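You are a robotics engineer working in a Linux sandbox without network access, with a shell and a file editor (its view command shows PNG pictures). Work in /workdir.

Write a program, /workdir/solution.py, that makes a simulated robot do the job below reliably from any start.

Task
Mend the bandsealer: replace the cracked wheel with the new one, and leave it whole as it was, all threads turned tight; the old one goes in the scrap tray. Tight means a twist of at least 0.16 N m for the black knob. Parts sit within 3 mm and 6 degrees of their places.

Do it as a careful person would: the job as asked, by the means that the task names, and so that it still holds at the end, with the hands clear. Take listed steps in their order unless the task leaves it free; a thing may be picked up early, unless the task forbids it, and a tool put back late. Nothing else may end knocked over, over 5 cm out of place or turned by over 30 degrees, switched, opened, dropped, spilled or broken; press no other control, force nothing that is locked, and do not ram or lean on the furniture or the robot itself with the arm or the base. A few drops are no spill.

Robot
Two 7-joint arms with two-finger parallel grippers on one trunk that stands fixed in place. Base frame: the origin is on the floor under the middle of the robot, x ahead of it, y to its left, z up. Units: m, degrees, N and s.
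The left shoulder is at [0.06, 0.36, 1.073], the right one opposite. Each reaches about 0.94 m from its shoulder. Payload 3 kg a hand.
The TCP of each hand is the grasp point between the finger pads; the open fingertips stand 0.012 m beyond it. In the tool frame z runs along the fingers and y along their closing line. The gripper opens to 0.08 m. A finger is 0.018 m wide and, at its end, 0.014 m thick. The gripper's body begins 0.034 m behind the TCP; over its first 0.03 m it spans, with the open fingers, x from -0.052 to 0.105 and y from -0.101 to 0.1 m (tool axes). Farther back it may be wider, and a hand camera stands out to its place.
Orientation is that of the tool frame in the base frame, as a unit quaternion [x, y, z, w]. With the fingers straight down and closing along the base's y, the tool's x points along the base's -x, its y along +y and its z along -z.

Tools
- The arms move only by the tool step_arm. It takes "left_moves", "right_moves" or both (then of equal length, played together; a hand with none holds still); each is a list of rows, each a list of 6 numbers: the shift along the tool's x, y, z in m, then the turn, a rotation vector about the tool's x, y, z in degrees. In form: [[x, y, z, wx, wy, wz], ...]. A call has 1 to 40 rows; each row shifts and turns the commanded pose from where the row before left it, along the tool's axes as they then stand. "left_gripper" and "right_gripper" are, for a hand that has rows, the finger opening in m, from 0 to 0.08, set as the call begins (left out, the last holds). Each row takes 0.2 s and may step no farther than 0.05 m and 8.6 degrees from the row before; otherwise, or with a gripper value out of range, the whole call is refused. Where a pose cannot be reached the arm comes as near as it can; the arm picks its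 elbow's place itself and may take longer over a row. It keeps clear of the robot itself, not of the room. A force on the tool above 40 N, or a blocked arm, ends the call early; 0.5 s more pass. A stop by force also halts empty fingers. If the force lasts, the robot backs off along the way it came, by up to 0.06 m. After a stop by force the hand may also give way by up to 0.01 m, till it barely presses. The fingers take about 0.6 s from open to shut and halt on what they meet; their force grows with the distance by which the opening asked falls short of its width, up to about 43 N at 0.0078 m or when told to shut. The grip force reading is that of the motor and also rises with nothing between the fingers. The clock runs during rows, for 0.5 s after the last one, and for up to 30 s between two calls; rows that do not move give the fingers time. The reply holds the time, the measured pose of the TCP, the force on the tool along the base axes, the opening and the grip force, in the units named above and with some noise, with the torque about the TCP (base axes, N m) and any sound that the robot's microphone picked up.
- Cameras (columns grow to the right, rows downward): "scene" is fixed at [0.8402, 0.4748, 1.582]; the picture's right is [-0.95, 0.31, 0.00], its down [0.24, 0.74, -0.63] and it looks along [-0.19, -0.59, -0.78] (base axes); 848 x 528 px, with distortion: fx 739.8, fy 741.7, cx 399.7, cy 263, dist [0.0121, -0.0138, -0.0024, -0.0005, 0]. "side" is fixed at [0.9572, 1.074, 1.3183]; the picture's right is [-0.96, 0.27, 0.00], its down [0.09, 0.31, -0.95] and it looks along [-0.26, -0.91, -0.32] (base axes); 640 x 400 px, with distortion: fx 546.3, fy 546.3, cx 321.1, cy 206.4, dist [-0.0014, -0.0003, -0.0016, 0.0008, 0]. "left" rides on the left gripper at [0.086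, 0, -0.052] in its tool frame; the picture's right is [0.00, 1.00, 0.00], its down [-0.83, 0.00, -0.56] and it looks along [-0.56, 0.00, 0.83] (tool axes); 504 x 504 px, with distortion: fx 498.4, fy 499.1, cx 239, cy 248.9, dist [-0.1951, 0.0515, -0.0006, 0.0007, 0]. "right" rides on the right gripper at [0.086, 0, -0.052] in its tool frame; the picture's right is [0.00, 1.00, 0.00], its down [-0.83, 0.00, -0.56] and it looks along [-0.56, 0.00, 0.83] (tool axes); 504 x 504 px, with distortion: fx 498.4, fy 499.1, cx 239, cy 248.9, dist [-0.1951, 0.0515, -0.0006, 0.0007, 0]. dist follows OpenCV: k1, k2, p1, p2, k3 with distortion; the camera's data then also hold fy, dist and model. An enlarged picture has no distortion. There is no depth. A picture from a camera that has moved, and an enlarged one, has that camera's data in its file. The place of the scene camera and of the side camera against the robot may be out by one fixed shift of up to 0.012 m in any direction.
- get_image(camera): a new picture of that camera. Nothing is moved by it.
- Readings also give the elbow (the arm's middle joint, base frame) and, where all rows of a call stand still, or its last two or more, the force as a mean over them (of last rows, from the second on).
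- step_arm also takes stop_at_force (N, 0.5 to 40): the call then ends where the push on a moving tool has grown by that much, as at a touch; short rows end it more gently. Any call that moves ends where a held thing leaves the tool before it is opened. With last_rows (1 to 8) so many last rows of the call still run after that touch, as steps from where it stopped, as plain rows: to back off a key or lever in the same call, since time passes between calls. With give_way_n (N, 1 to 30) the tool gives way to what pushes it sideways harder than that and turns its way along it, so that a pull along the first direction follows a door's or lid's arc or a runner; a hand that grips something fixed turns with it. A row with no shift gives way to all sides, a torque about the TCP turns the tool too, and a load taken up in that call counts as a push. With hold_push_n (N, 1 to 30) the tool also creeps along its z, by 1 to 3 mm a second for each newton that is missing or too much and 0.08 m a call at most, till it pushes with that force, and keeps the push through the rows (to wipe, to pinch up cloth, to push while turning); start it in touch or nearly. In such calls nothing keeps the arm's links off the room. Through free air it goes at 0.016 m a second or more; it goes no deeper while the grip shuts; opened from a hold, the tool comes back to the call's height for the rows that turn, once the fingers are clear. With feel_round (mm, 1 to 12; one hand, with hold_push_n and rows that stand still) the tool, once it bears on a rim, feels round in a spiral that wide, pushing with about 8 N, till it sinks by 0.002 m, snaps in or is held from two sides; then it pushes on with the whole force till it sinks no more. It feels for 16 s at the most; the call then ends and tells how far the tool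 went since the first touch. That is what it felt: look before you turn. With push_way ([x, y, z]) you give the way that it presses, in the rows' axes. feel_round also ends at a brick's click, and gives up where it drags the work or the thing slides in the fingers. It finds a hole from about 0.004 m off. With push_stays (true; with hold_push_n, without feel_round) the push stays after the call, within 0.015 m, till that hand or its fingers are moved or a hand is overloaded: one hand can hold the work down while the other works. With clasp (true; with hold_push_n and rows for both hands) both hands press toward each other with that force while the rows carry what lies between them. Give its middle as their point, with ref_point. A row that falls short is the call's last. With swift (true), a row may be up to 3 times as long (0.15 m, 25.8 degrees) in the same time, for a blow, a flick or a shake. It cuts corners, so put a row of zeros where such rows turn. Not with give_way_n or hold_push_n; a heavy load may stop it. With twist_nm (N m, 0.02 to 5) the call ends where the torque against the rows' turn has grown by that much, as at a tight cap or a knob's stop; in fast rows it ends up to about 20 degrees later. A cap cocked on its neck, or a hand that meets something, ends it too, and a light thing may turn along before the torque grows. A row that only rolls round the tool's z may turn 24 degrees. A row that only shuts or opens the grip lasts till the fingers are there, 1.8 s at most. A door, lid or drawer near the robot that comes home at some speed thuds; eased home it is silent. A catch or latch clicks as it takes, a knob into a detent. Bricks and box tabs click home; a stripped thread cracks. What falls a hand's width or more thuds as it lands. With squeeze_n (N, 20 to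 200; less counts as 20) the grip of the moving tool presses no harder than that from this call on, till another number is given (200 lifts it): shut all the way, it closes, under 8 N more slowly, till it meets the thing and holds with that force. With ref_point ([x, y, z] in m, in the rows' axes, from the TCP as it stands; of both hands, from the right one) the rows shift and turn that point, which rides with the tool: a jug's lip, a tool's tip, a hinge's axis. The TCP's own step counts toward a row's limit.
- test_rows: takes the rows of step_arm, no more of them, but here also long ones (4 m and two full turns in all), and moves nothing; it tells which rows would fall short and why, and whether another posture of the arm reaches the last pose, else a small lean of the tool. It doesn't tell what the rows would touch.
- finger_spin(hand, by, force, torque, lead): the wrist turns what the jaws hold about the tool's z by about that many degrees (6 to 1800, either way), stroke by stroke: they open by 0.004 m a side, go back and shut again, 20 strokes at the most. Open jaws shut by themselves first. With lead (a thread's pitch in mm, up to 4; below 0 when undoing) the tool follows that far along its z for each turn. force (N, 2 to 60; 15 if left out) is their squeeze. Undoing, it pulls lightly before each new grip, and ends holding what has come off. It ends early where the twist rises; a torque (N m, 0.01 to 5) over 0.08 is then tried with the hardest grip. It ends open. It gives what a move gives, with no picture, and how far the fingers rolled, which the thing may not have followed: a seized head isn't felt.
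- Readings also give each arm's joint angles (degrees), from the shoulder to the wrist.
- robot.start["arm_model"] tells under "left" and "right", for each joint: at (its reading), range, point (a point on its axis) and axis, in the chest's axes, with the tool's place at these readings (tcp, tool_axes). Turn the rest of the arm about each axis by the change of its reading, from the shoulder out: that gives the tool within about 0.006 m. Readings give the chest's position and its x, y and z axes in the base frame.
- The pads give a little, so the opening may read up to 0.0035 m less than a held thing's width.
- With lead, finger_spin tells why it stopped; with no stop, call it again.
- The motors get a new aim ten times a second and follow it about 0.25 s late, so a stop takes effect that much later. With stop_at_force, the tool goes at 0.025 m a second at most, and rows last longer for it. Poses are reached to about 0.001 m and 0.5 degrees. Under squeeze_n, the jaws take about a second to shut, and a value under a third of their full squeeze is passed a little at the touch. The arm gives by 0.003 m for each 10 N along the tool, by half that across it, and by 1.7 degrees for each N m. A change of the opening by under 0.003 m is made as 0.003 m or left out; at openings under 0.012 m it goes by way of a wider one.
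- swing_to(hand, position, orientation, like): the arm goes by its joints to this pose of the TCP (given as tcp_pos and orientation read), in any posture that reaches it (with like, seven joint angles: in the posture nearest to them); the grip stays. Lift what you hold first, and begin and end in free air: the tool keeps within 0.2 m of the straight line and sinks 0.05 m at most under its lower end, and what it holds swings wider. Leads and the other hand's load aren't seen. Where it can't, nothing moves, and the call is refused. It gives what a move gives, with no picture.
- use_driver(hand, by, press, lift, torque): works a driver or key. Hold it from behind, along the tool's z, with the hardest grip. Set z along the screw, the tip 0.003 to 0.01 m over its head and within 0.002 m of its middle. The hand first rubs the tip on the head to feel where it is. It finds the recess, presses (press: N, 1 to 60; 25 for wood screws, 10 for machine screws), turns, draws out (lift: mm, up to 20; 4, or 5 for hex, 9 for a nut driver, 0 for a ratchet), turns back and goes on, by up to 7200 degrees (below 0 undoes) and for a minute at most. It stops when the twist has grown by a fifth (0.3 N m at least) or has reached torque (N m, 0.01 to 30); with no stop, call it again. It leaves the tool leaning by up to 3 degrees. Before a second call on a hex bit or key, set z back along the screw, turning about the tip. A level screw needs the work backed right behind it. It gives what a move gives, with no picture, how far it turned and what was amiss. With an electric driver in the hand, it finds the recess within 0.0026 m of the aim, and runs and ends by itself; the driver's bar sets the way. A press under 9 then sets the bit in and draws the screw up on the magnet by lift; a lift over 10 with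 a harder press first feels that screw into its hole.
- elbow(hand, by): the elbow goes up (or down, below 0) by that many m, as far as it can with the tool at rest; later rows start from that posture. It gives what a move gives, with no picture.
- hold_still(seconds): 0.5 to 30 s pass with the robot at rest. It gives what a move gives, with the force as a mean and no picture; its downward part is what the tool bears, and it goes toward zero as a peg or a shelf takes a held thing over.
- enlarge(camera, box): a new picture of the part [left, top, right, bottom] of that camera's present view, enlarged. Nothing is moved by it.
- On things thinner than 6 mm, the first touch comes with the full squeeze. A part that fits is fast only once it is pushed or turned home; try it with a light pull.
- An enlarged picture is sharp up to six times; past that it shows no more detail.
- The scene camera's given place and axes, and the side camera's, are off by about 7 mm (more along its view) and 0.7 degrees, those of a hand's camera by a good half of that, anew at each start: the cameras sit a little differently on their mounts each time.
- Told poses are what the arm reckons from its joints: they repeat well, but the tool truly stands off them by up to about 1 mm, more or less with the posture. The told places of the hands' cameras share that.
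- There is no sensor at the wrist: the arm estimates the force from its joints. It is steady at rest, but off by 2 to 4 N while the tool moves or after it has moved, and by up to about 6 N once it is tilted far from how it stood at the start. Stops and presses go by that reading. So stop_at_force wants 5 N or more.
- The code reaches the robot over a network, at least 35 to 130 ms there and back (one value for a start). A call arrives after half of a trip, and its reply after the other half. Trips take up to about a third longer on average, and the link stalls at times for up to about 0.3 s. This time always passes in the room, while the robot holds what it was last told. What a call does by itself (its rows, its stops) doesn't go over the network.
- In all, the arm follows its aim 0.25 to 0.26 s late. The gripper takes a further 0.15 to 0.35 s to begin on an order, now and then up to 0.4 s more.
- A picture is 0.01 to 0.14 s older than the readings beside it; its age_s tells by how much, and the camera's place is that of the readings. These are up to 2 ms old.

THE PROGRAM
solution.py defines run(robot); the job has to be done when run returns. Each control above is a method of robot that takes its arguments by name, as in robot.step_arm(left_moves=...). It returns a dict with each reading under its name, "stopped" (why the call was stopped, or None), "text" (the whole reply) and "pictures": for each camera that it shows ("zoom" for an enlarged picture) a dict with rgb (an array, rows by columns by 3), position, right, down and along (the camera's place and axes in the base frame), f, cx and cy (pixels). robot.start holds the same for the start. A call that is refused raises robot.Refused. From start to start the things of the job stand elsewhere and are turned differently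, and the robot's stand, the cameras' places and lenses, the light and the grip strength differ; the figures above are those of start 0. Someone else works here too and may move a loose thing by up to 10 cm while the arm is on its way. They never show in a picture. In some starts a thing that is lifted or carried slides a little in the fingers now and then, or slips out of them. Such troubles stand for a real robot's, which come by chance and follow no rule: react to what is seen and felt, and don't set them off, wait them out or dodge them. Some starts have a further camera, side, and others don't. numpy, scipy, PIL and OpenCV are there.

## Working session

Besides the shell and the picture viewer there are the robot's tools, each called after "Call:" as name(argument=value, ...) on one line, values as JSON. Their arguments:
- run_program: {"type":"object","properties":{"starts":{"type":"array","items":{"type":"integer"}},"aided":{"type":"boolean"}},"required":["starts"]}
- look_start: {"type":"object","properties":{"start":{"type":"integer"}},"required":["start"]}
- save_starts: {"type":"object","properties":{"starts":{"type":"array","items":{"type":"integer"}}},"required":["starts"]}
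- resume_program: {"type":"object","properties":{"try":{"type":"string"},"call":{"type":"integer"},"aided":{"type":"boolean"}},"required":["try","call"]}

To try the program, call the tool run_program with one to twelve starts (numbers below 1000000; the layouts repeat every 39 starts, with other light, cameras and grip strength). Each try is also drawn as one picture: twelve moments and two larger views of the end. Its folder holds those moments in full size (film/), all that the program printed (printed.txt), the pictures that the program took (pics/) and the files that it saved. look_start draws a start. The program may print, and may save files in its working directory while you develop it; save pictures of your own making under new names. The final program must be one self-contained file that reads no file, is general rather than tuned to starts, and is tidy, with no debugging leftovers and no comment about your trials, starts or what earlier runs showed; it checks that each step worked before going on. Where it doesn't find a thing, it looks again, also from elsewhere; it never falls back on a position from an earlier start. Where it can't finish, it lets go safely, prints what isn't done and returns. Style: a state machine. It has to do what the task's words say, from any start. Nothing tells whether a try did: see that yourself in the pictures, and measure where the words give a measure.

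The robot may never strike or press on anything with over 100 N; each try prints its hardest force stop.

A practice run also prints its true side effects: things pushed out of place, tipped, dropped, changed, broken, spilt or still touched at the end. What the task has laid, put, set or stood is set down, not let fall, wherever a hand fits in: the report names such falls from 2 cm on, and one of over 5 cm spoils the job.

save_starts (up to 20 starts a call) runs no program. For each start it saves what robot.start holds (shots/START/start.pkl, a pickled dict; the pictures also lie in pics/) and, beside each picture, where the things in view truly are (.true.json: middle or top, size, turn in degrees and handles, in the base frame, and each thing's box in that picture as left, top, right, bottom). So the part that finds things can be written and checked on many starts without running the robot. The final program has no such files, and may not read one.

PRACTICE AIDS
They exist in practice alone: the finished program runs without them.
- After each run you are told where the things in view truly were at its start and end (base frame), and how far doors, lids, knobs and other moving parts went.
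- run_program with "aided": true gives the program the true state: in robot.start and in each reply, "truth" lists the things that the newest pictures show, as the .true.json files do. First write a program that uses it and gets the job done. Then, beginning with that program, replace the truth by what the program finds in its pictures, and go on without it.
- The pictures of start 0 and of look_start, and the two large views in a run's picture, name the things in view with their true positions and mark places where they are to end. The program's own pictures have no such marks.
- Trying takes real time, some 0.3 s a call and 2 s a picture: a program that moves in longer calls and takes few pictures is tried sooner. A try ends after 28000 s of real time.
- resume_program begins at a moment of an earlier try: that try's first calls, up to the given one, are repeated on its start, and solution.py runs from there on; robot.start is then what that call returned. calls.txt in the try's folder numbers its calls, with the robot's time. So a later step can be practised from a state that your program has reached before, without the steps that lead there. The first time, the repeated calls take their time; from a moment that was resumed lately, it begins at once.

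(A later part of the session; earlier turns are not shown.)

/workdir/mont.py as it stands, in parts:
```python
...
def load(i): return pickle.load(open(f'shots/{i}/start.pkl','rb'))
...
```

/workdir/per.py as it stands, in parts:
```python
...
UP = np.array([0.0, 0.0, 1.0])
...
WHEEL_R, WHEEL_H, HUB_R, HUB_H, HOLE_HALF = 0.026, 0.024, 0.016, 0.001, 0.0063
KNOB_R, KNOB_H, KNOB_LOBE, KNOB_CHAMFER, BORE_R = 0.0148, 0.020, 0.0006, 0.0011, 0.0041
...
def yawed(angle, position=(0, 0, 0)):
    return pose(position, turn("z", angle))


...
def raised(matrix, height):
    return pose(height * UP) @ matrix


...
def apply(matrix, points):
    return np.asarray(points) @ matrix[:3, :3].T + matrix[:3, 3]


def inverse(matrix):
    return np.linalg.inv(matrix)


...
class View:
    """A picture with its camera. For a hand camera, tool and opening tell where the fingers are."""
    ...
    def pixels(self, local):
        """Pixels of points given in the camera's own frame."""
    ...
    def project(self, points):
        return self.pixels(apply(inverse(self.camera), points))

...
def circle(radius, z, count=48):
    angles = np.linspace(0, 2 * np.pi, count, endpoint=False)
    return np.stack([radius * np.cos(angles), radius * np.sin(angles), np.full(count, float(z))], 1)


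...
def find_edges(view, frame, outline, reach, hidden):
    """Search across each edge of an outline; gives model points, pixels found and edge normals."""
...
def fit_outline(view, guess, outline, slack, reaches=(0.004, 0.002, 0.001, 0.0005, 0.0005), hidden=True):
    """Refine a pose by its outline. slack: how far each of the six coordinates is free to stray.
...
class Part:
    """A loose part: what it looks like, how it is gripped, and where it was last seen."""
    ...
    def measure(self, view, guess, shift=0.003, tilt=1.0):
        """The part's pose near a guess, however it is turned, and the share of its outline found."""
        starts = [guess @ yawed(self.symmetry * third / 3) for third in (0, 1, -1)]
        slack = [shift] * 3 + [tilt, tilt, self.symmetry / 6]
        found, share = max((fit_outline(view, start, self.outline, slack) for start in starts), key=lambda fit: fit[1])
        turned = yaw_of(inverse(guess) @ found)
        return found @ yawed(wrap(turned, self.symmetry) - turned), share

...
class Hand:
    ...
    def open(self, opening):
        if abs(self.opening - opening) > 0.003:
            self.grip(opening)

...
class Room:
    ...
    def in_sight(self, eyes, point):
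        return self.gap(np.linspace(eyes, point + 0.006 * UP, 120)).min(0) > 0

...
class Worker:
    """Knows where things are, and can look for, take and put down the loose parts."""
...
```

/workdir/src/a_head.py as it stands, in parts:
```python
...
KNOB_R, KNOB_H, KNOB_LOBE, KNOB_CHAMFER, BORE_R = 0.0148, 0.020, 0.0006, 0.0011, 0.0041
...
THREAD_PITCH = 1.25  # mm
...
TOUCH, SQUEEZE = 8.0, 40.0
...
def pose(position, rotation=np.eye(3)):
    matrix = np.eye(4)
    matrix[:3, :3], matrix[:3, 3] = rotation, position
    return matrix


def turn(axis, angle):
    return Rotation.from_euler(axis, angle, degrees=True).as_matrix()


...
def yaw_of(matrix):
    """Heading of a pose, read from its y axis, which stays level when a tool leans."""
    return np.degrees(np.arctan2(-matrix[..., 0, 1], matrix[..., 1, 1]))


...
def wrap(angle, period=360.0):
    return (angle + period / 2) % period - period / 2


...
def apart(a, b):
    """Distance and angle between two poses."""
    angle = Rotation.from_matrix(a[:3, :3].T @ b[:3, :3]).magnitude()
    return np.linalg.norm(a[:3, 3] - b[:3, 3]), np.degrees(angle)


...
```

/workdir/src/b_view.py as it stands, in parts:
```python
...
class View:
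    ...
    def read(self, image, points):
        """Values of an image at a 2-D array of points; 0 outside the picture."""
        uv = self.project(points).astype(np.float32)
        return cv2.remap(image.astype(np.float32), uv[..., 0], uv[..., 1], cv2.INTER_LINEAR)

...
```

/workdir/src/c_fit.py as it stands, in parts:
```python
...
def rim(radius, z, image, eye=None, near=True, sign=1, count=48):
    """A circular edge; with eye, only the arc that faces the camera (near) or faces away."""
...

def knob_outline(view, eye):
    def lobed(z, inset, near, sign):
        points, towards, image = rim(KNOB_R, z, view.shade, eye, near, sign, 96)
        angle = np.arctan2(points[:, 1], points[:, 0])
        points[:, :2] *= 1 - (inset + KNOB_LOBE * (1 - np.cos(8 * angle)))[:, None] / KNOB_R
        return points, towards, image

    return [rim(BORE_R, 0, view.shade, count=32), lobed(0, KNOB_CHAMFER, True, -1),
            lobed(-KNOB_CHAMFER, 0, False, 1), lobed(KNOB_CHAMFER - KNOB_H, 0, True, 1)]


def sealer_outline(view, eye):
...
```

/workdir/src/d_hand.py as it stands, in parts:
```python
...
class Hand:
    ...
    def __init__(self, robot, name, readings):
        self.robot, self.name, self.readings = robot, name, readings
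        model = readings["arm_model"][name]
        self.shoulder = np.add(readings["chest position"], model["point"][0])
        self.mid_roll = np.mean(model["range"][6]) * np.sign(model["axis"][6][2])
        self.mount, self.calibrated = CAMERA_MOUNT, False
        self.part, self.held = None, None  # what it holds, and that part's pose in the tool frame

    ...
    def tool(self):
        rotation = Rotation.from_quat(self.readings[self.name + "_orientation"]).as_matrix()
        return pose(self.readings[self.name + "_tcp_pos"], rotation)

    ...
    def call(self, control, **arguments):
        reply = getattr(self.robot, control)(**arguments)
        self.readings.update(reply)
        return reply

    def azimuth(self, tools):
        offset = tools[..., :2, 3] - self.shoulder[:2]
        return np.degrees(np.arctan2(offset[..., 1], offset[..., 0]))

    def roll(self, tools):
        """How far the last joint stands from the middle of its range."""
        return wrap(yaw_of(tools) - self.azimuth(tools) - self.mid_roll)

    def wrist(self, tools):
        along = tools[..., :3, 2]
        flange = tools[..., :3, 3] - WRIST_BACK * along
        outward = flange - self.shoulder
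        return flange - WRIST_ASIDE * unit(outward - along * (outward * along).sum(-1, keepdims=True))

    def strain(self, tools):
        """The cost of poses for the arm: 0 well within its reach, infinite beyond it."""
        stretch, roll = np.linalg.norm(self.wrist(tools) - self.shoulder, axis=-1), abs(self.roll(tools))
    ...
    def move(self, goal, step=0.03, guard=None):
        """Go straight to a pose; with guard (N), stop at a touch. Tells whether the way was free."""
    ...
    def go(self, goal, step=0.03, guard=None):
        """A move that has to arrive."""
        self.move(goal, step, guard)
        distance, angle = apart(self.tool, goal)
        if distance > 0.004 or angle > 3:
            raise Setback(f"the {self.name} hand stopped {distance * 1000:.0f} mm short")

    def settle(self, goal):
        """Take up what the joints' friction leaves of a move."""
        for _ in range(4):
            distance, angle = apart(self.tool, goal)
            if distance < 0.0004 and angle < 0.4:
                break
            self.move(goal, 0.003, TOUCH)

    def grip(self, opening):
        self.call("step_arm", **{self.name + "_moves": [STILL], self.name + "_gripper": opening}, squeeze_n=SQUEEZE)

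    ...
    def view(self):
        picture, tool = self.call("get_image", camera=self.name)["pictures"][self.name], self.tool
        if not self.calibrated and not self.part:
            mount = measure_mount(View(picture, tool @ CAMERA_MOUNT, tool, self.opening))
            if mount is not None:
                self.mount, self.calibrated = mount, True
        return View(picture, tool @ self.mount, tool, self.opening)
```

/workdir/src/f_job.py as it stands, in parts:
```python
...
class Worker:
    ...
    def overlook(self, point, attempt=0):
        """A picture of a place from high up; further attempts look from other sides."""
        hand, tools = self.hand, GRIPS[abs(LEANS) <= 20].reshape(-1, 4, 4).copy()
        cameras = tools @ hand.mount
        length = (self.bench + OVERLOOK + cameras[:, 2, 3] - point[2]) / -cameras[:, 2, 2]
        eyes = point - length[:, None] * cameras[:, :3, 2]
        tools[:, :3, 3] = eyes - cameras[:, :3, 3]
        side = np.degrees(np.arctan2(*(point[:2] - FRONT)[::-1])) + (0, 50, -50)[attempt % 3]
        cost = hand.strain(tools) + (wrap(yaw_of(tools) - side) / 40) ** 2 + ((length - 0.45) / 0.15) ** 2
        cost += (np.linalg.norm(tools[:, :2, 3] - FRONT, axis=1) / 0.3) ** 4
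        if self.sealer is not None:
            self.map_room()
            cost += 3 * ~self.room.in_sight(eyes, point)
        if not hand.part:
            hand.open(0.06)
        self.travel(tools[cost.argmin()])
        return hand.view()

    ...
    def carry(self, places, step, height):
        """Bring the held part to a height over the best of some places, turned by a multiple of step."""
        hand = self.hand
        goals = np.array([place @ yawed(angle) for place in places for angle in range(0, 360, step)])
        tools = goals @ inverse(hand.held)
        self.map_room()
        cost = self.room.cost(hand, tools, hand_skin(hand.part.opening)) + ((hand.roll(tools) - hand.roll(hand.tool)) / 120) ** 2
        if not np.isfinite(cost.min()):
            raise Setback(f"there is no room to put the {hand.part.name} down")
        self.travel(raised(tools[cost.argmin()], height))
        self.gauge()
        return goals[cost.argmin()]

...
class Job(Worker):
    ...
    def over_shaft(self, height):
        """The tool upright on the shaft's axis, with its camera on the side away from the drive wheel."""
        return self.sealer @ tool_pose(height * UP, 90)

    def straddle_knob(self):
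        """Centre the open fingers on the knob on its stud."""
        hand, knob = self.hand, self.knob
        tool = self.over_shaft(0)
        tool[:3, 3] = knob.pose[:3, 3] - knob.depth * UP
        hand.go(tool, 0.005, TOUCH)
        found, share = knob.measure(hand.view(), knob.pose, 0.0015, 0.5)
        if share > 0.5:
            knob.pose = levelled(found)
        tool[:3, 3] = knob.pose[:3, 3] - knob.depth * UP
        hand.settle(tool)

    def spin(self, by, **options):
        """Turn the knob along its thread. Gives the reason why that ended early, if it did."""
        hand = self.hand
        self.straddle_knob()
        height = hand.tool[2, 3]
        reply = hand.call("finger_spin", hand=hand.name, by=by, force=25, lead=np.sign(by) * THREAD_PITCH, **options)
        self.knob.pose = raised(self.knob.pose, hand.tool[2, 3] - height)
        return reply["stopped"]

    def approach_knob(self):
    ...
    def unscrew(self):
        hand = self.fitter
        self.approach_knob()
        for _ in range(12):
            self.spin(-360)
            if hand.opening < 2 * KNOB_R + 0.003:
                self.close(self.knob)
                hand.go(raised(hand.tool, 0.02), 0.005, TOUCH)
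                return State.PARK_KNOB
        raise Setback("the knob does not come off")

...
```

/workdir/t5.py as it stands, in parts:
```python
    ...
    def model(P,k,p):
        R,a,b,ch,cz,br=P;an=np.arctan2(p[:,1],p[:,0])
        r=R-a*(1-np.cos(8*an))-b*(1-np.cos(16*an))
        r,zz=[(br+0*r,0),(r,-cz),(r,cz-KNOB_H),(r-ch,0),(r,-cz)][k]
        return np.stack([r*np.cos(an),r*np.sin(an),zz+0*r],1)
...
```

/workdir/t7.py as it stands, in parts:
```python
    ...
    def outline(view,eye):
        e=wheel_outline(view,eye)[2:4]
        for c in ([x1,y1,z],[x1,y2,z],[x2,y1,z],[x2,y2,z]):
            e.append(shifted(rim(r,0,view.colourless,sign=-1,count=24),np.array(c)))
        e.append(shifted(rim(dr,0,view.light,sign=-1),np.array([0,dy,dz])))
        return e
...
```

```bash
        self.hand.go(raised(self.hand.tool, 0.02), 0.01)
        return State.FIT_NEW if self.rest is None else State.REST_NEW

    def rest_new(self):
        self.lower(self.carry([self.rest], 10, 0.04))
        self.release()
        self.refine(self.new)
        return State.TAKE_NEW

    def fit_new(self):
        hand = self.hand
        turned = [self.shaft @ yawed(angle) for angle in range(0, 360, 90)]
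        place = min(turned, key=lambda place: abs(wrap(yaw_of(place @ inverse(hand.held)) - yaw_of(self.over_shaft(0)))))
        goal = self.carry([place], 360, WHEEL_H + STUD_TOP + 0.012)
        tool = goal @ inverse(hand.held)
        hand.settle(raised(tool, WHEEL_H + STUD_TOP + 0.005))
        hand.go(raised(tool, WHEEL_H + 0.003), 0.003, TOUCH)
        hand.settle(raised(tool, WHEEL_H + 0.003))
        hand.move(raised(tool, -0.001), 0.002, TOUCH)
        if hand.tool[2, 3] > tool[2, 3] + 0.002:
            raise Setback("the new wheel does not go down")
        self.release()
        self.refine(self.new)
        return State.TAKE_KNOB

    def take_knob(self):
        def choose():
            hand = self.fitter
            there = self.grip_costs(hand, self.knob, raised(self.sealer, KNOB_H + 0.008)).min(1, keepdims=True)
            return self.best_grip(self.knob, [(hand, self.grip_costs(hand, self.knob, self.knob.pose) + there + (LEANS[:, None] / 5) ** 2)])

        self.take(self.knob, choose)
        self.close(self.knob)
        self.hand.go(raised(self.hand.tool, 0.02), 0.01)
        return State.START_KNOB

    def start_knob(self):
        hand = self.hand
        place = raised(self.shaft, KNOB_H + 0.008)
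        place = place @ yawed(yaw_of(self.over_shaft(0)) - yaw_of(place @ inverse(hand.held)))
        goal = self.carry([place], 360, 0.02)
        tool = goal @ inverse(hand.held)
        hand.settle(raised(tool, 0.008))
        hand.move(raised(tool, -0.002), 0.001, 6)
        self.knob.pose = levelled(hand.tool @ hand.held)
        hand.part = None
        hand.call("finger_spin", hand=hand.name, by=360, force=25, lead=THREAD_PITCH, torque=TIGHT)
        self.knob.pose = levelled(hand.tool @ hand.held)
        return State.TIGHTEN

    def tighten(self):
        for _ in range(10):
            if self.spin(360, torque=TIGHT):
                break
        self.hand.go(backed(self.hand.tool))
        self.refine(self.knob)
        return State.CHECK

    def check(self):
        self.park()
        return State.DONE


def run(robot):
    Job(robot).run()
E
python3 - <<'E'
s=open('/workdir/src/d_hand.py').read()
s=s.replace('''.as_rotvec(degrees=True)]).tolist()
''','''.as_rotvec(degrees=True)]).tolist() + [STILL]
''')
s=s.replace('''{self.name + "_moves": [[0.0] * 6], self.name''','''{self.name + "_moves": [STILL], self.name''')
s=s.replace('''    def check_grip(self):''','''    def open(self, opening):
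        if abs(self.opening - opening) > 0.003:
            self.grip(opening)

    def check_grip(self):''')
open('/workdir/src/d_hand.py','w').write(s)
s=open('/workdir/src/a_head.py').read()
s=s.replace("TOUCH, SQUEEZE = 8.0, 40.0\n","TOUCH, SQUEEZE = 8.0, 40.0\nSTILL = [0.0] * 6\n")
open('/workdir/src/a_head.py','w').write(s)
E
cat > src/z_debug.py <<'E'


# ---- development layer
import pickle, sys, time as _t
_LOG = open("log.txt", "w"); _SH = []; _TR = {}; _N = [0]; _J = []
def _six(m): return np.r_[m[:3, 3] * 1000, Rotation.from_matrix(m[:3, :3]).as_rotvec(degrees=True)].round(1).tolist()
def _log(*a): print(*a, file=_LOG, flush=True)
class _Spy:
    def __init__(s, r): s._r = r; s.start = r.start; s.Refused = r.Refused
    def __getattr__(s, n):
        f = getattr(s._r, n)
        def g(**k):
            r = f(**k); _N[0] += 1
            for t in r.get("truth") or []: _TR[t["name"]] = t
            h = k.get("hand") or ("left" if "left_moves" in k else "right")
            if n in ("get_image", "enlarge"): _log(_N[0], n, k.get("camera"))
            elif n == "test_rows": _log(_N[0], n, r["text"][:200])
            else:
                extra = [l for l in r["text"].split("\n") if not l.startswith(("left_", "right_", "chest", "time", "left joints", "right joints", "stops so", "stopped"))]
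                T = pose(r[h + "_tcp_pos"], Rotation.from_quat(r[h + "_orientation"]).as_matrix())
                _log(_N[0], n[:4], h[0], len(k.get(h + "_moves", [])), *[f"{a[-7:]}={b}" for a, b in k.items() if "moves" not in a and a != "hand"], "t", r["time"], r[h + "_tcp_pos"],
                     "yaw %.1f lean %.1f" % (yaw_of(T), 180 - tilt_of(T)), "F", r[h + "_ft_force"], "Mz", r[h + "_moment"][2], "w", r[h + "_opening"], "q7", r[h + "_joint angles"][-1], (r["stopped"] or "")[:260], extra or "")
            return r
        return g
def _wrapm(cls, name, post):
    f = getattr(cls, name)
    def g(self, *a, **k):
        r = f(self, *a, **k); post(self, r, *a, **k); return r
    setattr(cls, name, g)
_TN = {"knob": "black knob"}
def _pm(part, r, view, guess, *a, **k):
    t = _TR.get(_TN.get(part.name, part.name)); e = ""
    if t:
        top = np.array(t["centre"]) + UP * part.height / 2
        e = "err %s yaw %.1f truetilt %s" % (((r[0][:3, 3] - top) * 1000).round(1).tolist(), wrap(yaw_of(r[0]) - t["yaw"] - (22.5 if part.name == "knob" else 0), part.symmetry), t["tilt"])
    _log("   measure", part.name, "share %.2f" % r[1], "d %.2f" % apart(view.camera, r[0])[0], "moved", _six(inverse(guess) @ r[0]), "tilt %.1f" % tilt_of(r[0]), e)
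_wrapm(Part, "measure", _pm)
def _pv(h, v):
    _SH.append(dict(n=_N[0], hand=h.name, pic=h.readings["pictures"][h.name], tool=v.tool, opening=v.opening, mount=h.mount, truth=dict(_TR), state=_J[0].state.name))
_wrapm(Hand, "view", _pv)
_fo = fit_outline
def fit_outline(view, guess, outline, *a, **k):
    r = _fo(view, guess, outline, *a, **k)
    if outline in (sealer_outline, finger_outline): _log("   fit", outline.__name__, "share %.2f" % r[1], "moved", _six(inverse(guess) @ r[0]), "at", _six(r[0]))
    return r
_st = spot_tray
def spot_tray(view, plan, bench):
    r = _st(view, plan, bench); t = _TR.get("scrap tray")
    _log("   tray %.2f" % r[0], r[1] is not None and (r[1][:2, 3].round(3), round(float(yaw_of(r[1])))), t and (t["centre"], t["yaw"] % 180))
    return r
for _s in State:
    if hasattr(Job, _s.name.lower()):
        def _mk(name):
            f = getattr(Job, name)
            def g(self):
                _log("==", name, "cpu %.0f" % _t.process_time())
                try: return f(self)
                except Setback as e: _log("!! setback", e); raise
            setattr(Job, name, g)
        _mk(_s.name.lower())
def run(robot):
    job = Job(_Spy(robot)); _J.append(job)
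    try: job.run()
    finally:
        print(dict((k.name, v) for k, v in job.visits.items() if v != 1), job.state.name)
        pickle.dump(dict(shots=_SH, points=job.room.points, sealer=job.sealer, tray=job.tray), open("dump.pkl", "wb"))
E
cat > build.sh <<'E'
cd /workdir
cat src/a_head.py src/b_view.py src/c_fit.py src/d_hand.py src/e_room.py src/f_job.py > final.py
cp final.py per.py
if [ "$1" = final ]; then cp final.py solution.py; else cat final.py src/z_debug.py > solution.py; fi
python3 -m py_compile solution.py; wc -l final.py
E
sh build.sh; python3 - <<'E'
import sys;sys.path.insert(0,'/workdir')
from per import *
import time
r=Room();S=yawed(-135,[.55,.17,.836]);t=time.time();r.update(S,yawed(10,[.48,0,.74]),[]);print(time.time()-t,len(hand_skin(.06)))
E
```

```text
1148 final.py
0.8272864818572998 1022
```

Call:
run_program(starts=[5], aided=true)

```text
start 5: the program ran to its end; ended at 327 s after 77 calls; force stops 0; side effects: band knob is still touched; picture: runs/009_start5/film.png
truly, at the start (base frame, m): new wheel middle [0.788, 0.189, 0.752], turned 156.0 degrees; black knob middle [0.588, 0.134, 0.846], turned -135.0 degrees; cracked wheel middle [0.588, 0.134, 0.824], turned -135.0 degrees; band scrap top [0.527, -0.044, 0.744], turned -139.0 degrees; band sealer leaflet middle [0.815, -0.087, 0.873], turned -133.0 degrees; scrap tray middle [0.527, -0.044, 0.755], turned -139.0 degrees
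truly, at the end (base frame, m): new wheel middle [0.788, 0.189, 0.752], turned 156.0 degrees; black knob middle [0.589, 0.107, 0.873], turned 45.0 degrees; cracked wheel middle [0.588, 0.134, 0.824], turned -135.0 degrees; scrap tray middle [0.527, -0.044, 0.755], turned -139.0 degrees; band sealer leaflet middle [0.815, -0.087, 0.873], turned -133.0 degrees
PARK_KNOB: the left hand stopped 76 mm short
{} PARK_KNOB
```

```bash
cd /workdir; cut -c1-330 runs/009_start5/log.txt
```

```text
== survey cpu 1
1 get_image scene
2 get_image side
3 step r 15 t 4.2 [0.3591, -0.4601, 1.1527] yaw -0.0 lean 0.1 F [0.4, -0.7, 0.8] Mz -0.05 w 0.08 q7 -10.0  
4 step l 1 gripper=0.06 ueeze_n=40.0 t 5.4 [0.5302, 0.4027, 1.0358] yaw -0.0 lean 0.0 F [-0.1, 1.2, -0.1] Mz 0.06 w 0.06 q7 -5.5  
5 step l 15 t 9.1 [0.4035, 0.0202, 1.1004] yaw 29.9 lean 9.8 F [-0.6, 0.7, 0.9] Mz 0.11 w 0.06 q7 72.4  
6 get_image left
   fit finger_outline share 0.88 moved [-0.5, -0.0, -0.2, -0.0, 0.0, 0.4] at [327.8, -23.9, 1129.2, 75.3, 129.1, 52.5]
   fit sealer_outline share 0.68 moved [-1.3, 0.3, -2.1, 0.2, -0.4, 1.1] at [590.1, 134.7, 833.9, -0.4, -0.4, -134.9]
7 step l 6 t 13.0 [0.526, 0.024, 1.0975] yaw 10.0 lean 0.3 F [-0.7, 0.6, 2.7] Mz -0.07 w 0.06 q7 47.8  
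8 get_image left
9 step l 3 t 14.3 [0.5027, -0.0086, 1.1082] yaw 10.0 lean 0.2 F [-0.1, 1.9, 1.8] Mz 0.17 w 0.06 q7 51.9  
10 get_image left
11 step l 3 t 15.7 [0.492, 0.0178, 1.1221] yaw 10.1 lean 0.2 F [0.2, -0.3, 1.7] Mz -0.06 w 0.06 q7 47.8  
12 get_image left
13 get_image scene
14 get_image side
15 step l 6 t 21.7 [0.6136, 0.1009, 1.0982] yaw 19.9 lean 0.3 F [-1.5, 2.1, 1.0] Mz 0.03 w 0.06 q7 49.0  
16 get_image left
   measure new wheel share 0.53 d 0.49 moved [1.0, 0.4, 0.6, -0.6, 1.6, -24.9] tilt 1.7 err [3.1, 1.1, -1.6] yaw -0.9 truetilt 0
   measure new wheel share 0.52 d 0.49 moved [47.8, 19.8, -63.7, -0.7, 1.8, -24.5] tilt 1.9 err [2.0, 0.6, 0.1] yaw -0.5 truetilt 0
17 step l 3 t 23.7 [0.5963, 0.0636, 1.1081] yaw 19.9 lean 0.3 F [-0.3, 0.6, 1.5] Mz -0.04 w 0.06 q7 53.0  
18 get_image left
19 step l 3 t 25.1 [0.5804, 0.0889, 1.1233] yaw 19.9 lean 0.3 F [-1.1, 1.4, 2.0] Mz -0.06 w 0.06 q7 49.5  
20 get_image left
21 get_image scene
22 get_image side
   tray 0.64 (array([ 0.5  , -0.093]), 45) ([0.527, -0.044, 0.755], 41.0)
   tray 0.00 (array([0.026, 0.477]), 144) ([0.527, -0.044, 0.755], 41.0)
23 step l 13 t 34.8 [0.4686, -0.056, 1.0982] yaw -49.7 lean 20.2 F [-0.4, 1.1, 2.5] Mz -0.1 w 0.06 q7 6.0  
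24 get_image left
   tray 0.99 (array([ 0.528, -0.045]), 42) ([0.527, -0.044, 0.755], 41.0)
25 step l 3 t 36.6 [0.44, -0.0838, 1.108] yaw -49.8 lean 20.0 F [1.7, 0.5, 0.6] Mz -0.01 w 0.06 q7 9.7  
26 get_image left
27 step l 3 t 38.0 [0.446, -0.0289, 1.1229] yaw -49.8 lean 20.2 F [-1.9, 0.8, 2.4] Mz -0.11 w 0.06 q7 3.1  
28 get_image left
29 step l 11 t 43.8 [0.5902, 0.135, 0.9437] yaw -44.9 lean 0.3 F [-0.2, -0.3, 2.5] Mz -0.06 w 0.06 q7 -13.5  
30 get_image left
   fit sealer_outline share 0.81 moved [2.2, -0.4, 1.3, 0.2, 0.3, -0.0] at [588.3, 133.4, 835.2, 0.5, -0.1, -134.9]
== unscrew cpu 17
31 step l 1 gripper=0.0446 ueeze_n=40.0 t 45.2 [0.59, 0.1346, 0.944] yaw -44.9 lean 0.3 F [-0.4, -0.5, 2.7] Mz -0.05 w 0.0449 q7 -13.5  
32 step l 3 t 47.2 [0.5881, 0.1332, 0.89] yaw -44.9 lean 0.3 F [1.3, 2.3, 3.2] Mz 0.03 w 0.0449 q7 -9.2  
33 get_image left
   measure knob share 0.92 d 0.13 moved [-0.1, -1.2, 2.2, 0.0, -0.1, 22.3] tilt 0.1 err [-0.5, 0.4, 1.5] yaw -0.1 truetilt 0
34 step l 9 t_force=8.0 t 50.1 [0.5874, 0.1344, 0.8527] yaw -44.8 lean 0.3 F [-1.0, 0.9, 2.7] Mz -0.01 w 0.0449 q7 -6.9  
35 get_image left
   measure knob share 0.51 d 0.10 moved [-0.6, -3.3, 1.1, 4.0, -0.9, -1.1] tilt 4.1 err [-3.3, 2.2, 2.5] yaw -1.2 truetilt 0
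36 step l 3 t_force=8.0 t 51.8 [0.5849, 0.1366, 0.8538] yaw -44.8 lean 0.3 F [-0.1, 0.7, 1.5] Mz 0.03 w 0.0449 q7 -6.7  
37 step l 2 t_force=8.0 t 52.8 [0.5849, 0.1366, 0.8537] yaw -44.8 lean 0.3 F [-0.2, 0.7, 1.5] Mz 0.03 w 0.0449 q7 -6.7  
38 step l 2 t_force=8.0 t 53.8 [0.5842, 0.1359, 0.8527] yaw -45.4 lean 0.4 F [0.2, 0.2, 2.6] Mz 0.02 w 0.0449 q7 -7.8  
39 step l 2 t_force=8.0 t 54.9 [0.5853, 0.1358, 0.8539] yaw -44.9 lean 0.3 F [0.1, 2.9, -0.2] Mz 0.05 w 0.0449 q7 -7.1  
40 fing l 0 by=-360 force=25 lead=-1.25 t 100.4 [0.5873, 0.1341, 0.8548] yaw -45.3 lean 0.3 F [-0.3, 0.5, 1.2] Mz 0.02 w 0.0455 q7 -25.9  ['fingers rolled: -360.0', 'strokes: 5']
41 step l 2 t_force=8.0 t 101.4 [0.5855, 0.1362, 0.8548] yaw -44.8 lean 0.3 F [-0.9, 0.0, 1.4] Mz 0.06 w 0.0455 q7 -25.7  
42 get_image left
   measure knob share 0.45 d 0.10 moved [-1.7, -2.6, 2.5, 2.4, -1.0, 0.3] tilt 2.6 err [-5.0, 4.8, 4.0] yaw 0.1 truetilt 0
43 step l 2 t_force=8.0 t 103.0 [0.5841, 0.1364, 0.854] yaw -44.8 lean 0.5 F [-0.1, 2.6, 1.4] Mz 0.11 w 0.0455 q7 -24.8  
44 step l 2 t_force=8.0 t 104.0 [0.5846, 0.136, 0.8546] yaw -44.8 lean 0.3 F [-0.3, 0.6, 1.5] Mz 0.09 w 0.0455 q7 -25.7  
45 fing l 0 by=-360 force=25 lead=-1.25 t 141.3 [0.5876, 0.1342, 0.8559] yaw -45.0 lean 0.6 F [-0.2, 0.8, 0.7] Mz -0.03 w 0.0455 q7 -25.3  ['fingers rolled: -360.0', 'strokes: 4']
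46 step l 2 t_force=8.0 t 142.3 [0.5846, 0.1355, 0.8557] yaw -45.0 lean 0.3 F [0.8, 1.8, 1.2] Mz 0.01 w 0.0455 q7 -25.1  
47 get_image left
   measure knob share 0.85 d 0.11 moved [0.8, 3.2, -0.8, 0.6, -0.2, -0.3] tilt 0.6 err [-0.7, 0.2, 0.9] yaw 0.5 truetilt 0
48 step l 3 t_force=8.0 t 144.0 [0.5874, 0.1348, 0.8546] yaw -44.6 lean 0.3 F [-0.9, 0.7, 0.1] Mz -0.01 w 0.0455 q7 -24.1  
49 step l 2 t_force=8.0 t 145.0 [0.5874, 0.1348, 0.8547] yaw -45.0 lean 0.2 F [-1.8, 1.6, 0.9] Mz 0.02 w 0.0455 q7 -24.5  
50 step l 2 t_force=8.0 t 146.0 [0.5872, 0.1338, 0.856] yaw -45.0 lean 0.3 F [0.3, 1.4, 2.3] Mz -0.06 w 0.0455 q7 -25.0  
51 step l 2 t_force=8.0 t 147.1 [0.5874, 0.134, 0.8546] yaw -44.7 lean 0.4 F [-0.3, 1.8, 2.5] Mz 0.03 w 0.0455 q7 -24.1  
52 fing l 0 by=-360 force=25 lead=-1.25 t 184.3 [0.5874, 0.1342, 0.8562] yaw -44.7 lean 0.9 F [0.6, 2.0, 1.6] Mz 0.02 w 0.0455 q7 -23.9  ['fingers rolled: -360.0', 'strokes: 4']
53 step l 2 t_force=8.0 t 185.3 [0.5875, 0.1344, 0.8562] yaw -44.6 lean 0.3 F [-0.2, 2.0, 1.1] Mz 0.05 w 0.0455 q7 -24.7  
54 get_image left
   measure knob share 0.82 d 0.11 moved [-0.3, -0.0, -0.3, 0.4, -0.2, -0.1] tilt 0.5 err [-0.6, 0.5, 1.2] yaw 0.4 truetilt 0
55 step l 2 t_force=8.0 t 186.7 [0.5873, 0.1343, 0.8563] yaw -45.0 lean 0.2 F [0.2, 1.6, 2.1] Mz 0.06 w 0.0455 q7 -25.4  
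56 fing l 0 by=-360 force=25 lead=-1.25 t 224.0 [0.5876, 0.1341, 0.858] yaw -45.4 lean 0.5 F [-0.9, 1.6, 1.5] Mz -0.01 w 0.0455 q7 -25.6  ['fingers rolled: -360.0', 'strokes: 4']
57 step l 2 t_force=8.0 t 225.1 [0.5875, 0.134, 0.8581] yaw -44.9 lean 0.0 F [-1.3, 0.6, 2.1] Mz -0.06 w 0.0455 q7 -24.9  
58 get_image left
   measure knob share 0.88 d 0.11 moved [0.2, 0.2, -0.5, 0.6, -0.3, -0.6] tilt 0.7 err [-0.5, 0.2, 1.5] yaw -0.2 truetilt 0
59 step l 2 t_force=8.0 t 226.5 [0.5876, 0.1341, 0.8569] yaw -44.9 lean 0.1 F [-0.9, 2.1, 2.4] Mz -0.03 w 0.0455 q7 -24.9  
60 step l 2 t_force=8.0 t 227.5 [0.5875, 0.1342, 0.858] yaw -44.9 lean 0.0 F [-0.5, 1.3, 1.0] Mz -0.05 w 0.0455 q7 -24.9  
61 step l 2 t_force=8.0 t 228.5 [0.5875, 0.1342, 0.858] yaw -44.9 lean 0.1 F [-0.5, 1.3, 1.1] Mz -0.04 w 0.0455 q7 -24.9  
62 step l 2 t_force=8.0 t 229.5 [0.5875, 0.1351, 0.857] yaw -44.9 lean 0.1 F [0.5, 1.4, 1.9] Mz -0.07 w 0.0455 q7 -25.0  
63 fing l 0 by=-360 force=25 lead=-1.25 t 266.8 [0.5879, 0.1337, 0.8591] yaw -44.8 lean 0.4 F [0.6, 1.7, 0.4] Mz 0.08 w 0.0455 q7 -24.6  ['fingers rolled: -360.0', 'strokes: 4']
64 step l 2 t_force=8.0 t 267.8 [0.5878, 0.134, 0.8599] yaw -44.8 lean 0.1 F [-1.0, 0.4, 0.6] Mz 0.04 w 0.0455 q7 -24.8  
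65 get_image left
   measure knob share 0.85 d 0.11 moved [-0.1, -0.2, -1.0, 0.5, -0.2, 0.2] tilt 0.6 err [-0.6, 0.3, 0.6] yaw -0.0 truetilt 0
66 step l 2 t_force=8.0 t 269.2 [0.5871, 0.1342, 0.8581] yaw -44.8 lean 0.2 F [-0.7, 0.8, 0.0] Mz 0.04 w 0.0455 q7 -24.9  
67 step l 2 t_force=8.0 t 270.2 [0.5874, 0.1351, 0.8584] yaw -44.8 lean 0.5 F [-1.5, 1.2, 0.9] Mz 0.01 w 0.0455 q7 -24.7  
68 step l 2 t_force=8.0 t 271.2 [0.5874, 0.134, 0.8586] yaw -45.3 lean 0.2 F [0.2, 1.7, 0.7] Mz 0.04 w 0.0455 q7 -25.3  
69 step l 2 t_force=8.0 t 272.2 [0.5874, 0.1338, 0.8587] yaw -44.7 lean 0.1 F [-0.4, 2.2, 2.8] Mz 0.05 w 0.0455 q7 -24.8  
70 fing l 0 by=-360 force=25 lead=-1.25 t 309.8 [0.5874, 0.134, 0.8599] yaw -44.5 lean 0.5 F [-0.4, 1.9, 1.5] Mz -0.01 w 0.0455 q7 -24.4  ['fingers rolled: -360.0', 'strokes: 4']
71 step l 2 t_force=8.0 t 310.8 [0.5874, 0.1341, 0.8599] yaw -44.5 lean 0.2 F [0.9, 2.3, 2.2] Mz -0.03 w 0.0455 q7 -25.0  
72 get_image left
   measure knob share 0.84 d 0.11 moved [0.1, 0.0, 0.2, 0.5, -0.4, 0.2] tilt 0.6 err [-0.7, 0.2, 1.0] yaw 0.2 truetilt 0
73 step l 2 t_force=8.0 t 312.1 [0.5874, 0.1342, 0.8599] yaw -45.0 lean 0.1 F [-0.8, 1.9, 0.7] Mz -0.05 w 0.0455 q7 -25.4  
74 fing l 0 by=-360 force=25 lead=-1.25 t 321.0 [0.5874, 0.1337, 0.8653] yaw 114.7 lean 0.0 F [-1.6, 1.6, 1.1] Mz 0.12 w 0.0296 q7 118.8 it has come off its thread and is still held ['fingers rolled: -160.0', 'strokes: 2']
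75 step l 1 gripper=0.0 ueeze_n=40.0 t 322.3 [0.5874, 0.1338, 0.8652] yaw 114.7 lean 0.0 F [-1.6, 1.6, 1.0] Mz 0.12 w 0.0293 q7 118.8  
76 step l 6 t_force=8.0 t 324.1 [0.5877, 0.1332, 0.885] yaw 114.7 lean 0.0 F [0.3, 1.7, 0.4] Mz 0.06 w 0.0293 q7 118.7  
== park_knob cpu 21
77 step l 13 t 326.9 [0.5894, 0.1063, 0.8787] yaw 136.7 lean 0.3 F [-0.6, 1.3, 0.9] Mz 0.0 w 0.0293 q7 118.5  ['left hand out of reach, approached as far as the arm can: row 4 (row 4: joint 7 at its end (1 is at the shoulder); short by 0.007 m and 8.0 degrees)']
!! setback the left hand stopped 76 mm short
```

```bash
cd /workdir; cat > dev.py <<'E'
from per import *
import per,pickle
np.set_printoptions(suppress=True,linewidth=170,precision=2)
def six(m): return np.r_[m[:3,3]*1000,Rotation.from_matrix(m[:3,:3]).as_rotvec(degrees=True)]
def dump(run):
    import glob
    return pickle.load(open(glob.glob(f'runs/{run}*/dump.pkl')[0],'rb'))
def shot(D,n): return [s for s in D['shots'] if s['n']==n][0]
def mk(s): return View(s['pic'],s['tool']@s['mount'],s['tool'],s['opening'])
W=Worker.__new__(Worker)
KNOB=Part("knob", "dark", spot_knob, knob_outline, KNOB_R, KNOB_H, 45, 0.005)
OLD=Part("cracked wheel", "brown", spot_wheel, wheel_outline, WHEEL_R, WHEEL_H, 90, 0.002)
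NEW=Part("new wheel", "red", spot_wheel, wheel_outline, WHEEL_R, WHEEL_H, 90, 0.002)
def true(s,part):
    t=s['truth'][{'knob':'black knob'}.get(part.name,part.name)]
    return yawed(t['yaw']+(22.5 if part.name=='knob' else 0),np.array(t['centre'])+UP*part.height/2)
def draw(v,frame,outline,s=2,crop=None):
    im=cv2.resize(v.rgb.astype(np.uint8),None,fx=s,fy=s,interpolation=cv2.INTER_CUBIC)
    loc=inverse(v.camera)@frame
    for p,t,_ in outline(v,inverse(loc)[:3,3]):
        for u in v.pixels(apply(loc,p)): cv2.circle(im,tuple(np.round((u+.5)*s-.5).astype(int)),1,(0,255,0),-1)
    p,px,n,tr=find_edges(v,frame,outline,2.5,True)
    for u in px: cv2.circle(im,tuple(np.round((u+.5)*s-.5).astype(int)),1,(0,0,255),-1)
    if crop:
        c=(v.project(apply(frame,[0,0,-.01]))*s).astype(int);c=np.clip(c,crop//2,504*s-crop//2);im=im[c[1]-crop//2:c[1]+crop//2,c[0]-crop//2:c[0]+crop//2]
    return im[...,::-1]
E
cat > t10.py <<'E'
from dev import *
D=dump('009');ims=[]
s=shot(D,16);v=mk(s);f,sh=NEW.measure(v,true(s,NEW),0.005);print(sh);ims.append(draw(v,f,wheel_outline,8,600))
for n in (35,47):
    s=shot(D,n);v=mk(s);g=raised(true(s,KNOB),.001);
    f,sh=KNOB.measure(v,g,0.0015,.5);print(sh,six(inverse(g)@f));ims.append(draw(v,f,knob_outline,3,600))
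    for r in ((.002,.001,.0005,.0005),(.001,.0005,.0005)):
        f,sh=fit_outline(v,g,knob_outline,[.0015]*3+[.5,.5,7],r);print(sh,six(inverse(g)@f))
cv2.imwrite('v/a.jpg',np.hstack(ims),[1,92])
E
python3 t10.py
```

```text
0.5367647058823529
0.5087719298245614 [-0.78 -3.84  1.51  4.02 -0.93 -1.19]
0.7543859649122807 [ 0.14 -0.71  0.42  0.45 -0.36  0.11]
0.7543859649122807 [ 0.14 -0.71  0.42  0.45 -0.36  0.11]
0.847953216374269 [ 0.13 -0.7  -0.08  0.6  -0.17  0.5 ]
0.847953216374269 [ 0.13 -0.7  -0.08  0.6  -0.17  0.5 ]
0.8430232558139535 [ 0.13 -0.72 -0.06  0.61 -0.19  0.56]
```

View /workdir/v/a.jpg

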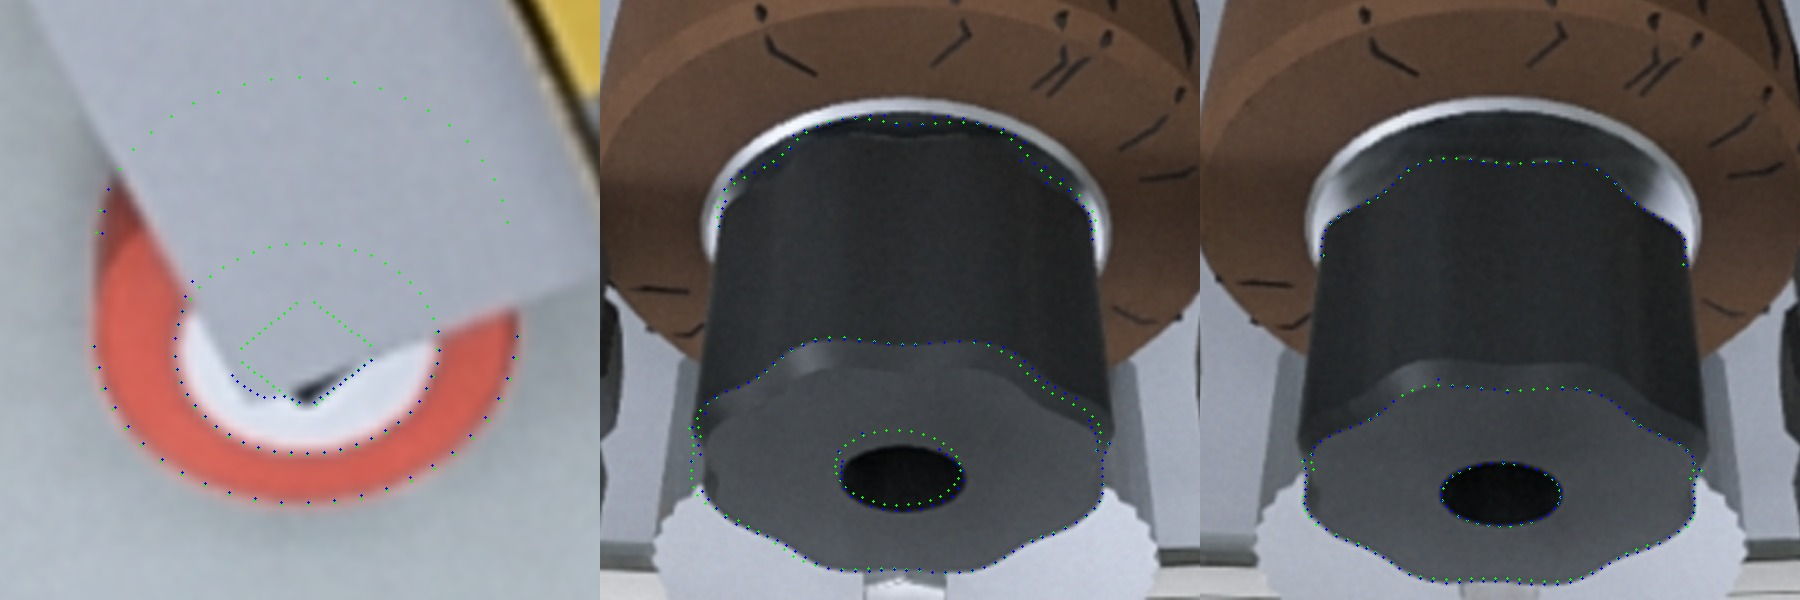

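```bash
cd /workdir; cat > ed.py <<'E'
import re
def sub(f,a,b,n=1):
    p='/workdir/src/'+f;s=open(p).read()
    assert a in s,(f,a)
    open(p,'w').write(s.replace(a,b) if n==0 else s.replace(a,b,n))
def fn(f,name,new):
    """replace a def (method or function) by new text"""
    p='/workdir/src/'+f;s=open(p).read()
    m=re.search(r'^( *)def '+name+r'\(',s,re.M);assert m,name
    ind=len(m.group(1));rest=s[m.end():]
    e=re.search(r'\n+(?= {0,%d}[^ \n])'%ind,rest)
    end=m.end()+(e.start() if e else len(rest.rstrip('\n')))
    new=new.strip('\n')
    if not new: s=s[:m.start()].rstrip('\n')+s[end:]
    else: s=s[:m.start()]+new+s[end:]
    open(p,'w').write(s)
E
python3 - <<'E'
from ed import *
fn('c_fit.py','knob_outline','''
def knob_outline(view, eye):
    def lobed(z, near, sign):
        points, towards, image = rim(KNOB_R, z, view.shade, eye, near, sign, 96)
        angle = np.arctan2(points[:, 1], points[:, 0])
        points[:, :2] *= 1 - KNOB_LOBE * (1 - np.cos(8 * angle))[:, None] / KNOB_R
        return points, towards, image

    return [rim(BORE_R, 0, view.shade), lobed(-KNOB_CHAMFER, True, -1), lobed(-KNOB_CHAMFER, False, 1),
            lobed(KNOB_CHAMFER - KNOB_H, True, 1)]
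''')
sub('d_hand.py','''        self.mid_roll = np.mean(model["range"][6]) * np.sign(model["axis"][6][2])
''','''        self.roll_sense, self.roll_middle = np.sign(model["axis"][6][2]), np.mean(model["range"][6])
''')
fn('d_hand.py','roll','''
    def roll(self, tools):
        """About how far the last joint would stand from the middle of its range."""
        return wrap(yaw_of(tools) - self.azimuth(tools) - self.roll_sense * self.roll_middle)

    def turn_between(self, start, goal):
        """The change of yaw from a pose like the present one to a goal, the way that the wrist can."""
        short = wrap(yaw_of(goal) - yaw_of(start))
        rolled = self.roll_sense * (self.readings[self.name + "_joint angles"][6] - self.roll_middle)
        wanted = self.roll(goal) - rolled + wrap(self.azimuth(goal) - self.azimuth(start))
        return np.where(abs(short) < 5, short, wanted + wrap(short - wanted))
''')
fn('d_hand.py','path','''
    def path(self, start, goal, step):
        """Poses along the straight way from start to goal."""
        yaw, change = yaw_of(start), float(self.turn_between(start, goal))
        leans = Rotation.from_matrix([turn("z", -yaw) @ start[:3, :3], turn("z", -yaw - change) @ goal[:3, :3]])
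        angle = abs(change) + np.degrees((leans[0].inv() * leans[1]).magnitude())
        shares = np.linspace(0, 1, 2 + int(max(apart(start, goal)[0] / step, angle / 8)))
        return np.array([pose((1 - s) * start[:3, 3] + s * goal[:3, 3], turn("z", yaw + s * change) @ lean)
                         for s, lean in zip(shares, Slerp([0, 1], leans)(shares).as_matrix())])
''')
fn('d_hand.py','settle','''
    def settle(self, goal):
        """Take up the sideways error that the joints' friction leaves of a move."""
        for _ in range(5):
            level = raised(goal, self.tool[2, 3] - goal[2, 3])
            distance, angle = apart(self.tool, level)
            if distance < 0.0004 and angle < 0.5:
                break
            self.move(level, 0.003, TOUCH)
''')
sub('f_job.py',"((hand.roll(tools) - hand.roll(hand.tool)) / 120) ** 2","(hand.turn_between(hand.tool, tools) / 200) ** 2")
sub('f_job.py',"cost += 3 * ~self.room.in_sight(eyes, point)","cost += 10 * np.mean([~self.room.in_sight(eyes, point + aside) for aside in circle(0.035, 0, 8)], 0)")
fn('f_job.py','straddle_knob','')
fn('f_job.py','spin','''
    def spin(self, by, **options):
        """Turn the knob along its thread. Gives the reason why that ended early, if it did."""
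        hand, knob = self.hand, self.knob
        hand.go(pose(knob.pose[:3, 3] - knob.depth * UP, self.over_shaft(0)[:3, :3]), 0.005, TOUCH)
        reply = hand.call("finger_spin", hand=hand.name, by=by, force=25, lead=np.sign(by) * THREAD_PITCH, **options)
        knob.pose = pose(hand.tool[:3, 3] + knob.depth * UP, knob.pose[:3, :3])
        return reply["stopped"]
''')
sub('f_job.py',"for _ in range(12):\n            self.spin(-360)","for _ in range(6):\n            self.spin(-720)")
E
sh build.sh; python3 t10.py
```

```text
1143 final.py
0.5367647058823529
0.8128342245989305 [ 0.07 -0.9   0.5   0.84 -0.44  0.24]
0.8128342245989305 [ 0.07 -0.9   0.5   0.84 -0.44  0.24]
0.8181818181818182 [ 0.07 -0.9   0.5   0.84 -0.44  0.24]
0.9037433155080213 [ 0.09 -0.82 -0.04  0.93 -0.3   0.37]
0.9037433155080213 [ 0.09 -0.82 -0.04  0.93 -0.3   0.37]
0.898936170212766 [ 0.09 -0.83 -0.03  0.93 -0.31  0.44]
```

Call:
run_program(starts=[5], aided=true)

```text
start 5: the program ran to its end; ended at 268 s after 48 calls; force stops 0; side effects: none; picture: runs/010_start5/film.png
truly, at the start (base frame, m): new wheel middle [0.788, 0.189, 0.752], turned 156.0 degrees; black knob middle [0.588, 0.134, 0.846], turned -135.0 degrees; cracked wheel middle [0.588, 0.134, 0.824], turned -135.0 degrees; band scrap top [0.527, -0.044, 0.744], turned -139.0 degrees; band sealer leaflet middle [0.815, -0.087, 0.873], turned -133.0 degrees; scrap tray middle [0.527, -0.044, 0.755], turned -139.0 degrees
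truly, at the end (base frame, m): new wheel middle [0.788, 0.189, 0.752], turned 156.0 degrees; black knob middle [0.599, 0.032, 0.816], turned -152.0 degrees; cracked wheel middle [0.588, 0.134, 0.824], turned -135.0 degrees; band scrap top [0.527, -0.044, 0.744], turned -139.0 degrees; scrap tray middle [0.527, -0.044, 0.755], turned -139.0 degrees; band sealer leaflet middle [0.815, -0.087, 0.873], turned -133.0 degrees
PARK_KNOB: the left hand stopped 4 mm short
{} PARK_KNOB
```

```bash
cd /workdir; cut -c1-330 runs/010_start5/log.txt | sed -n '/== unscrew/,$p'
```

```text
== unscrew cpu 15
31 step l 1 gripper=0.0446 ueeze_n=40.0 t 42.8 [0.5898, 0.1358, 0.9442] yaw -44.5 lean 0.3 F [-1.0, 0.8, 2.4] Mz -0.05 w 0.0449 q7 -12.3  
32 step l 3 t 44.6 [0.5883, 0.1334, 0.8911] yaw -45.0 lean 0.2 F [1.2, 2.3, 0.6] Mz 0.02 w 0.0449 q7 -9.6  
33 get_image left
   measure knob share 0.90 d 0.13 moved [0.5, -1.2, 2.3, 0.3, 0.2, -22.5] tilt 0.4 err [-0.6, 0.1, 1.7] yaw 0.1 truetilt 0
34 step l 9 t_force=8.0 t 47.4 [0.5876, 0.1344, 0.8524] yaw -45.0 lean 0.1 F [1.5, 1.8, 1.4] Mz 0.05 w 0.0449 q7 -7.2  
35 fing l 0 by=-720 force=25 lead=-1.25 t 122.4 [0.5884, 0.1332, 0.8544] yaw -45.0 lean 0.9 F [-0.4, 1.4, 1.4] Mz 0.0 w 0.0455 q7 -25.2  ['fingers rolled: -720.0', 'strokes: 7']
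36 step l 2 t_force=8.0 t 123.4 [0.5882, 0.1334, 0.8542] yaw -45.0 lean 0.1 F [-0.8, 0.3, 2.9] Mz 0.0 w 0.0455 q7 -26.0  
37 fing l 0 by=-720 force=25 lead=-1.25 t 189.5 [0.5873, 0.1341, 0.8568] yaw -45.2 lean 0.4 F [-0.9, -0.2, 3.8] Mz 0.03 w 0.0455 q7 -25.3  ['fingers rolled: -720.0', 'strokes: 6']
38 step l 2 t_force=8.0 t 190.5 [0.5871, 0.134, 0.8568] yaw -44.9 lean 0.1 F [0.7, 2.9, 3.2] Mz 0.04 w 0.0455 q7 -25.1  
39 fing l 0 by=-720 force=25 lead=-1.25 t 253.9 [0.5875, 0.1339, 0.8652] yaw -44.7 lean 0.6 F [-1.7, 1.0, -0.2] Mz 0.13 w 0.0296 q7 -24.3 it has come off its thread and is still held ['fingers rolled: -720.0', 'strokes: 6']
40 step l 1 gripper=0.0 ueeze_n=40.0 t 255.2 [0.5875, 0.1339, 0.8651] yaw -44.7 lean 0.6 F [-1.7, 1.0, -0.2] Mz 0.13 w 0.0293 q7 -24.3  
41 step l 6 t_force=8.0 t 257.0 [0.587, 0.1342, 0.8853] yaw -44.7 lean 0.6 F [0.2, 0.6, 2.1] Mz -0.01 w 0.0293 q7 -23.8  
== park_knob cpu 16
42 step l 5 t 260.0 [0.5993, 0.0327, 0.8596] yaw -61.8 lean 0.6 F [-0.4, 1.1, 0.6] Mz 0.02 w 0.0293 q7 -31.6  
43 get_image left
   measure knob share 0.95 d 0.11 moved [0.0, -0.3, 0.0, 1.0, 0.3, 0.7] tilt 1.0 err [0.2, -0.0, 0.7] yaw -0.4 truetilt 0
44 step l 2 t 261.3 [0.5985, 0.0341, 0.8559] yaw -62.8 lean 1.5 F [2.1, 2.4, 0.0] Mz -0.02 w 0.0293 q7 -31.9  
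45 step l 7 t_force=8.0 t 263.3 [0.599, 0.0326, 0.8267] yaw -62.8 lean 1.5 F [0.4, 1.3, 1.3] Mz 0.03 w 0.0293 q7 -31.5  
46 step l 5 t_force=8.0 t 265.0 [0.5992, 0.0325, 0.8223] yaw -62.8 lean 1.2 F [-1.8, 2.7, 7.1] Mz 0.01 w 0.0293 q7 -31.8  
47 step l 1 gripper=0.0446 ueeze_n=40.0 t 266.4 [0.5993, 0.0327, 0.8224] yaw -62.7 lean 1.1 F [-0.7, 1.3, 0.9] Mz 0.05 w 0.0444 q7 -31.8  
48 step l 4 t 267.8 [0.5986, 0.0313, 0.8784] yaw -63.2 lean 1.2 F [0.2, 1.3, 2.1] Mz 0.06 w 0.0444 q7 -31.8  
!! setback the left hand stopped 4 mm short
```

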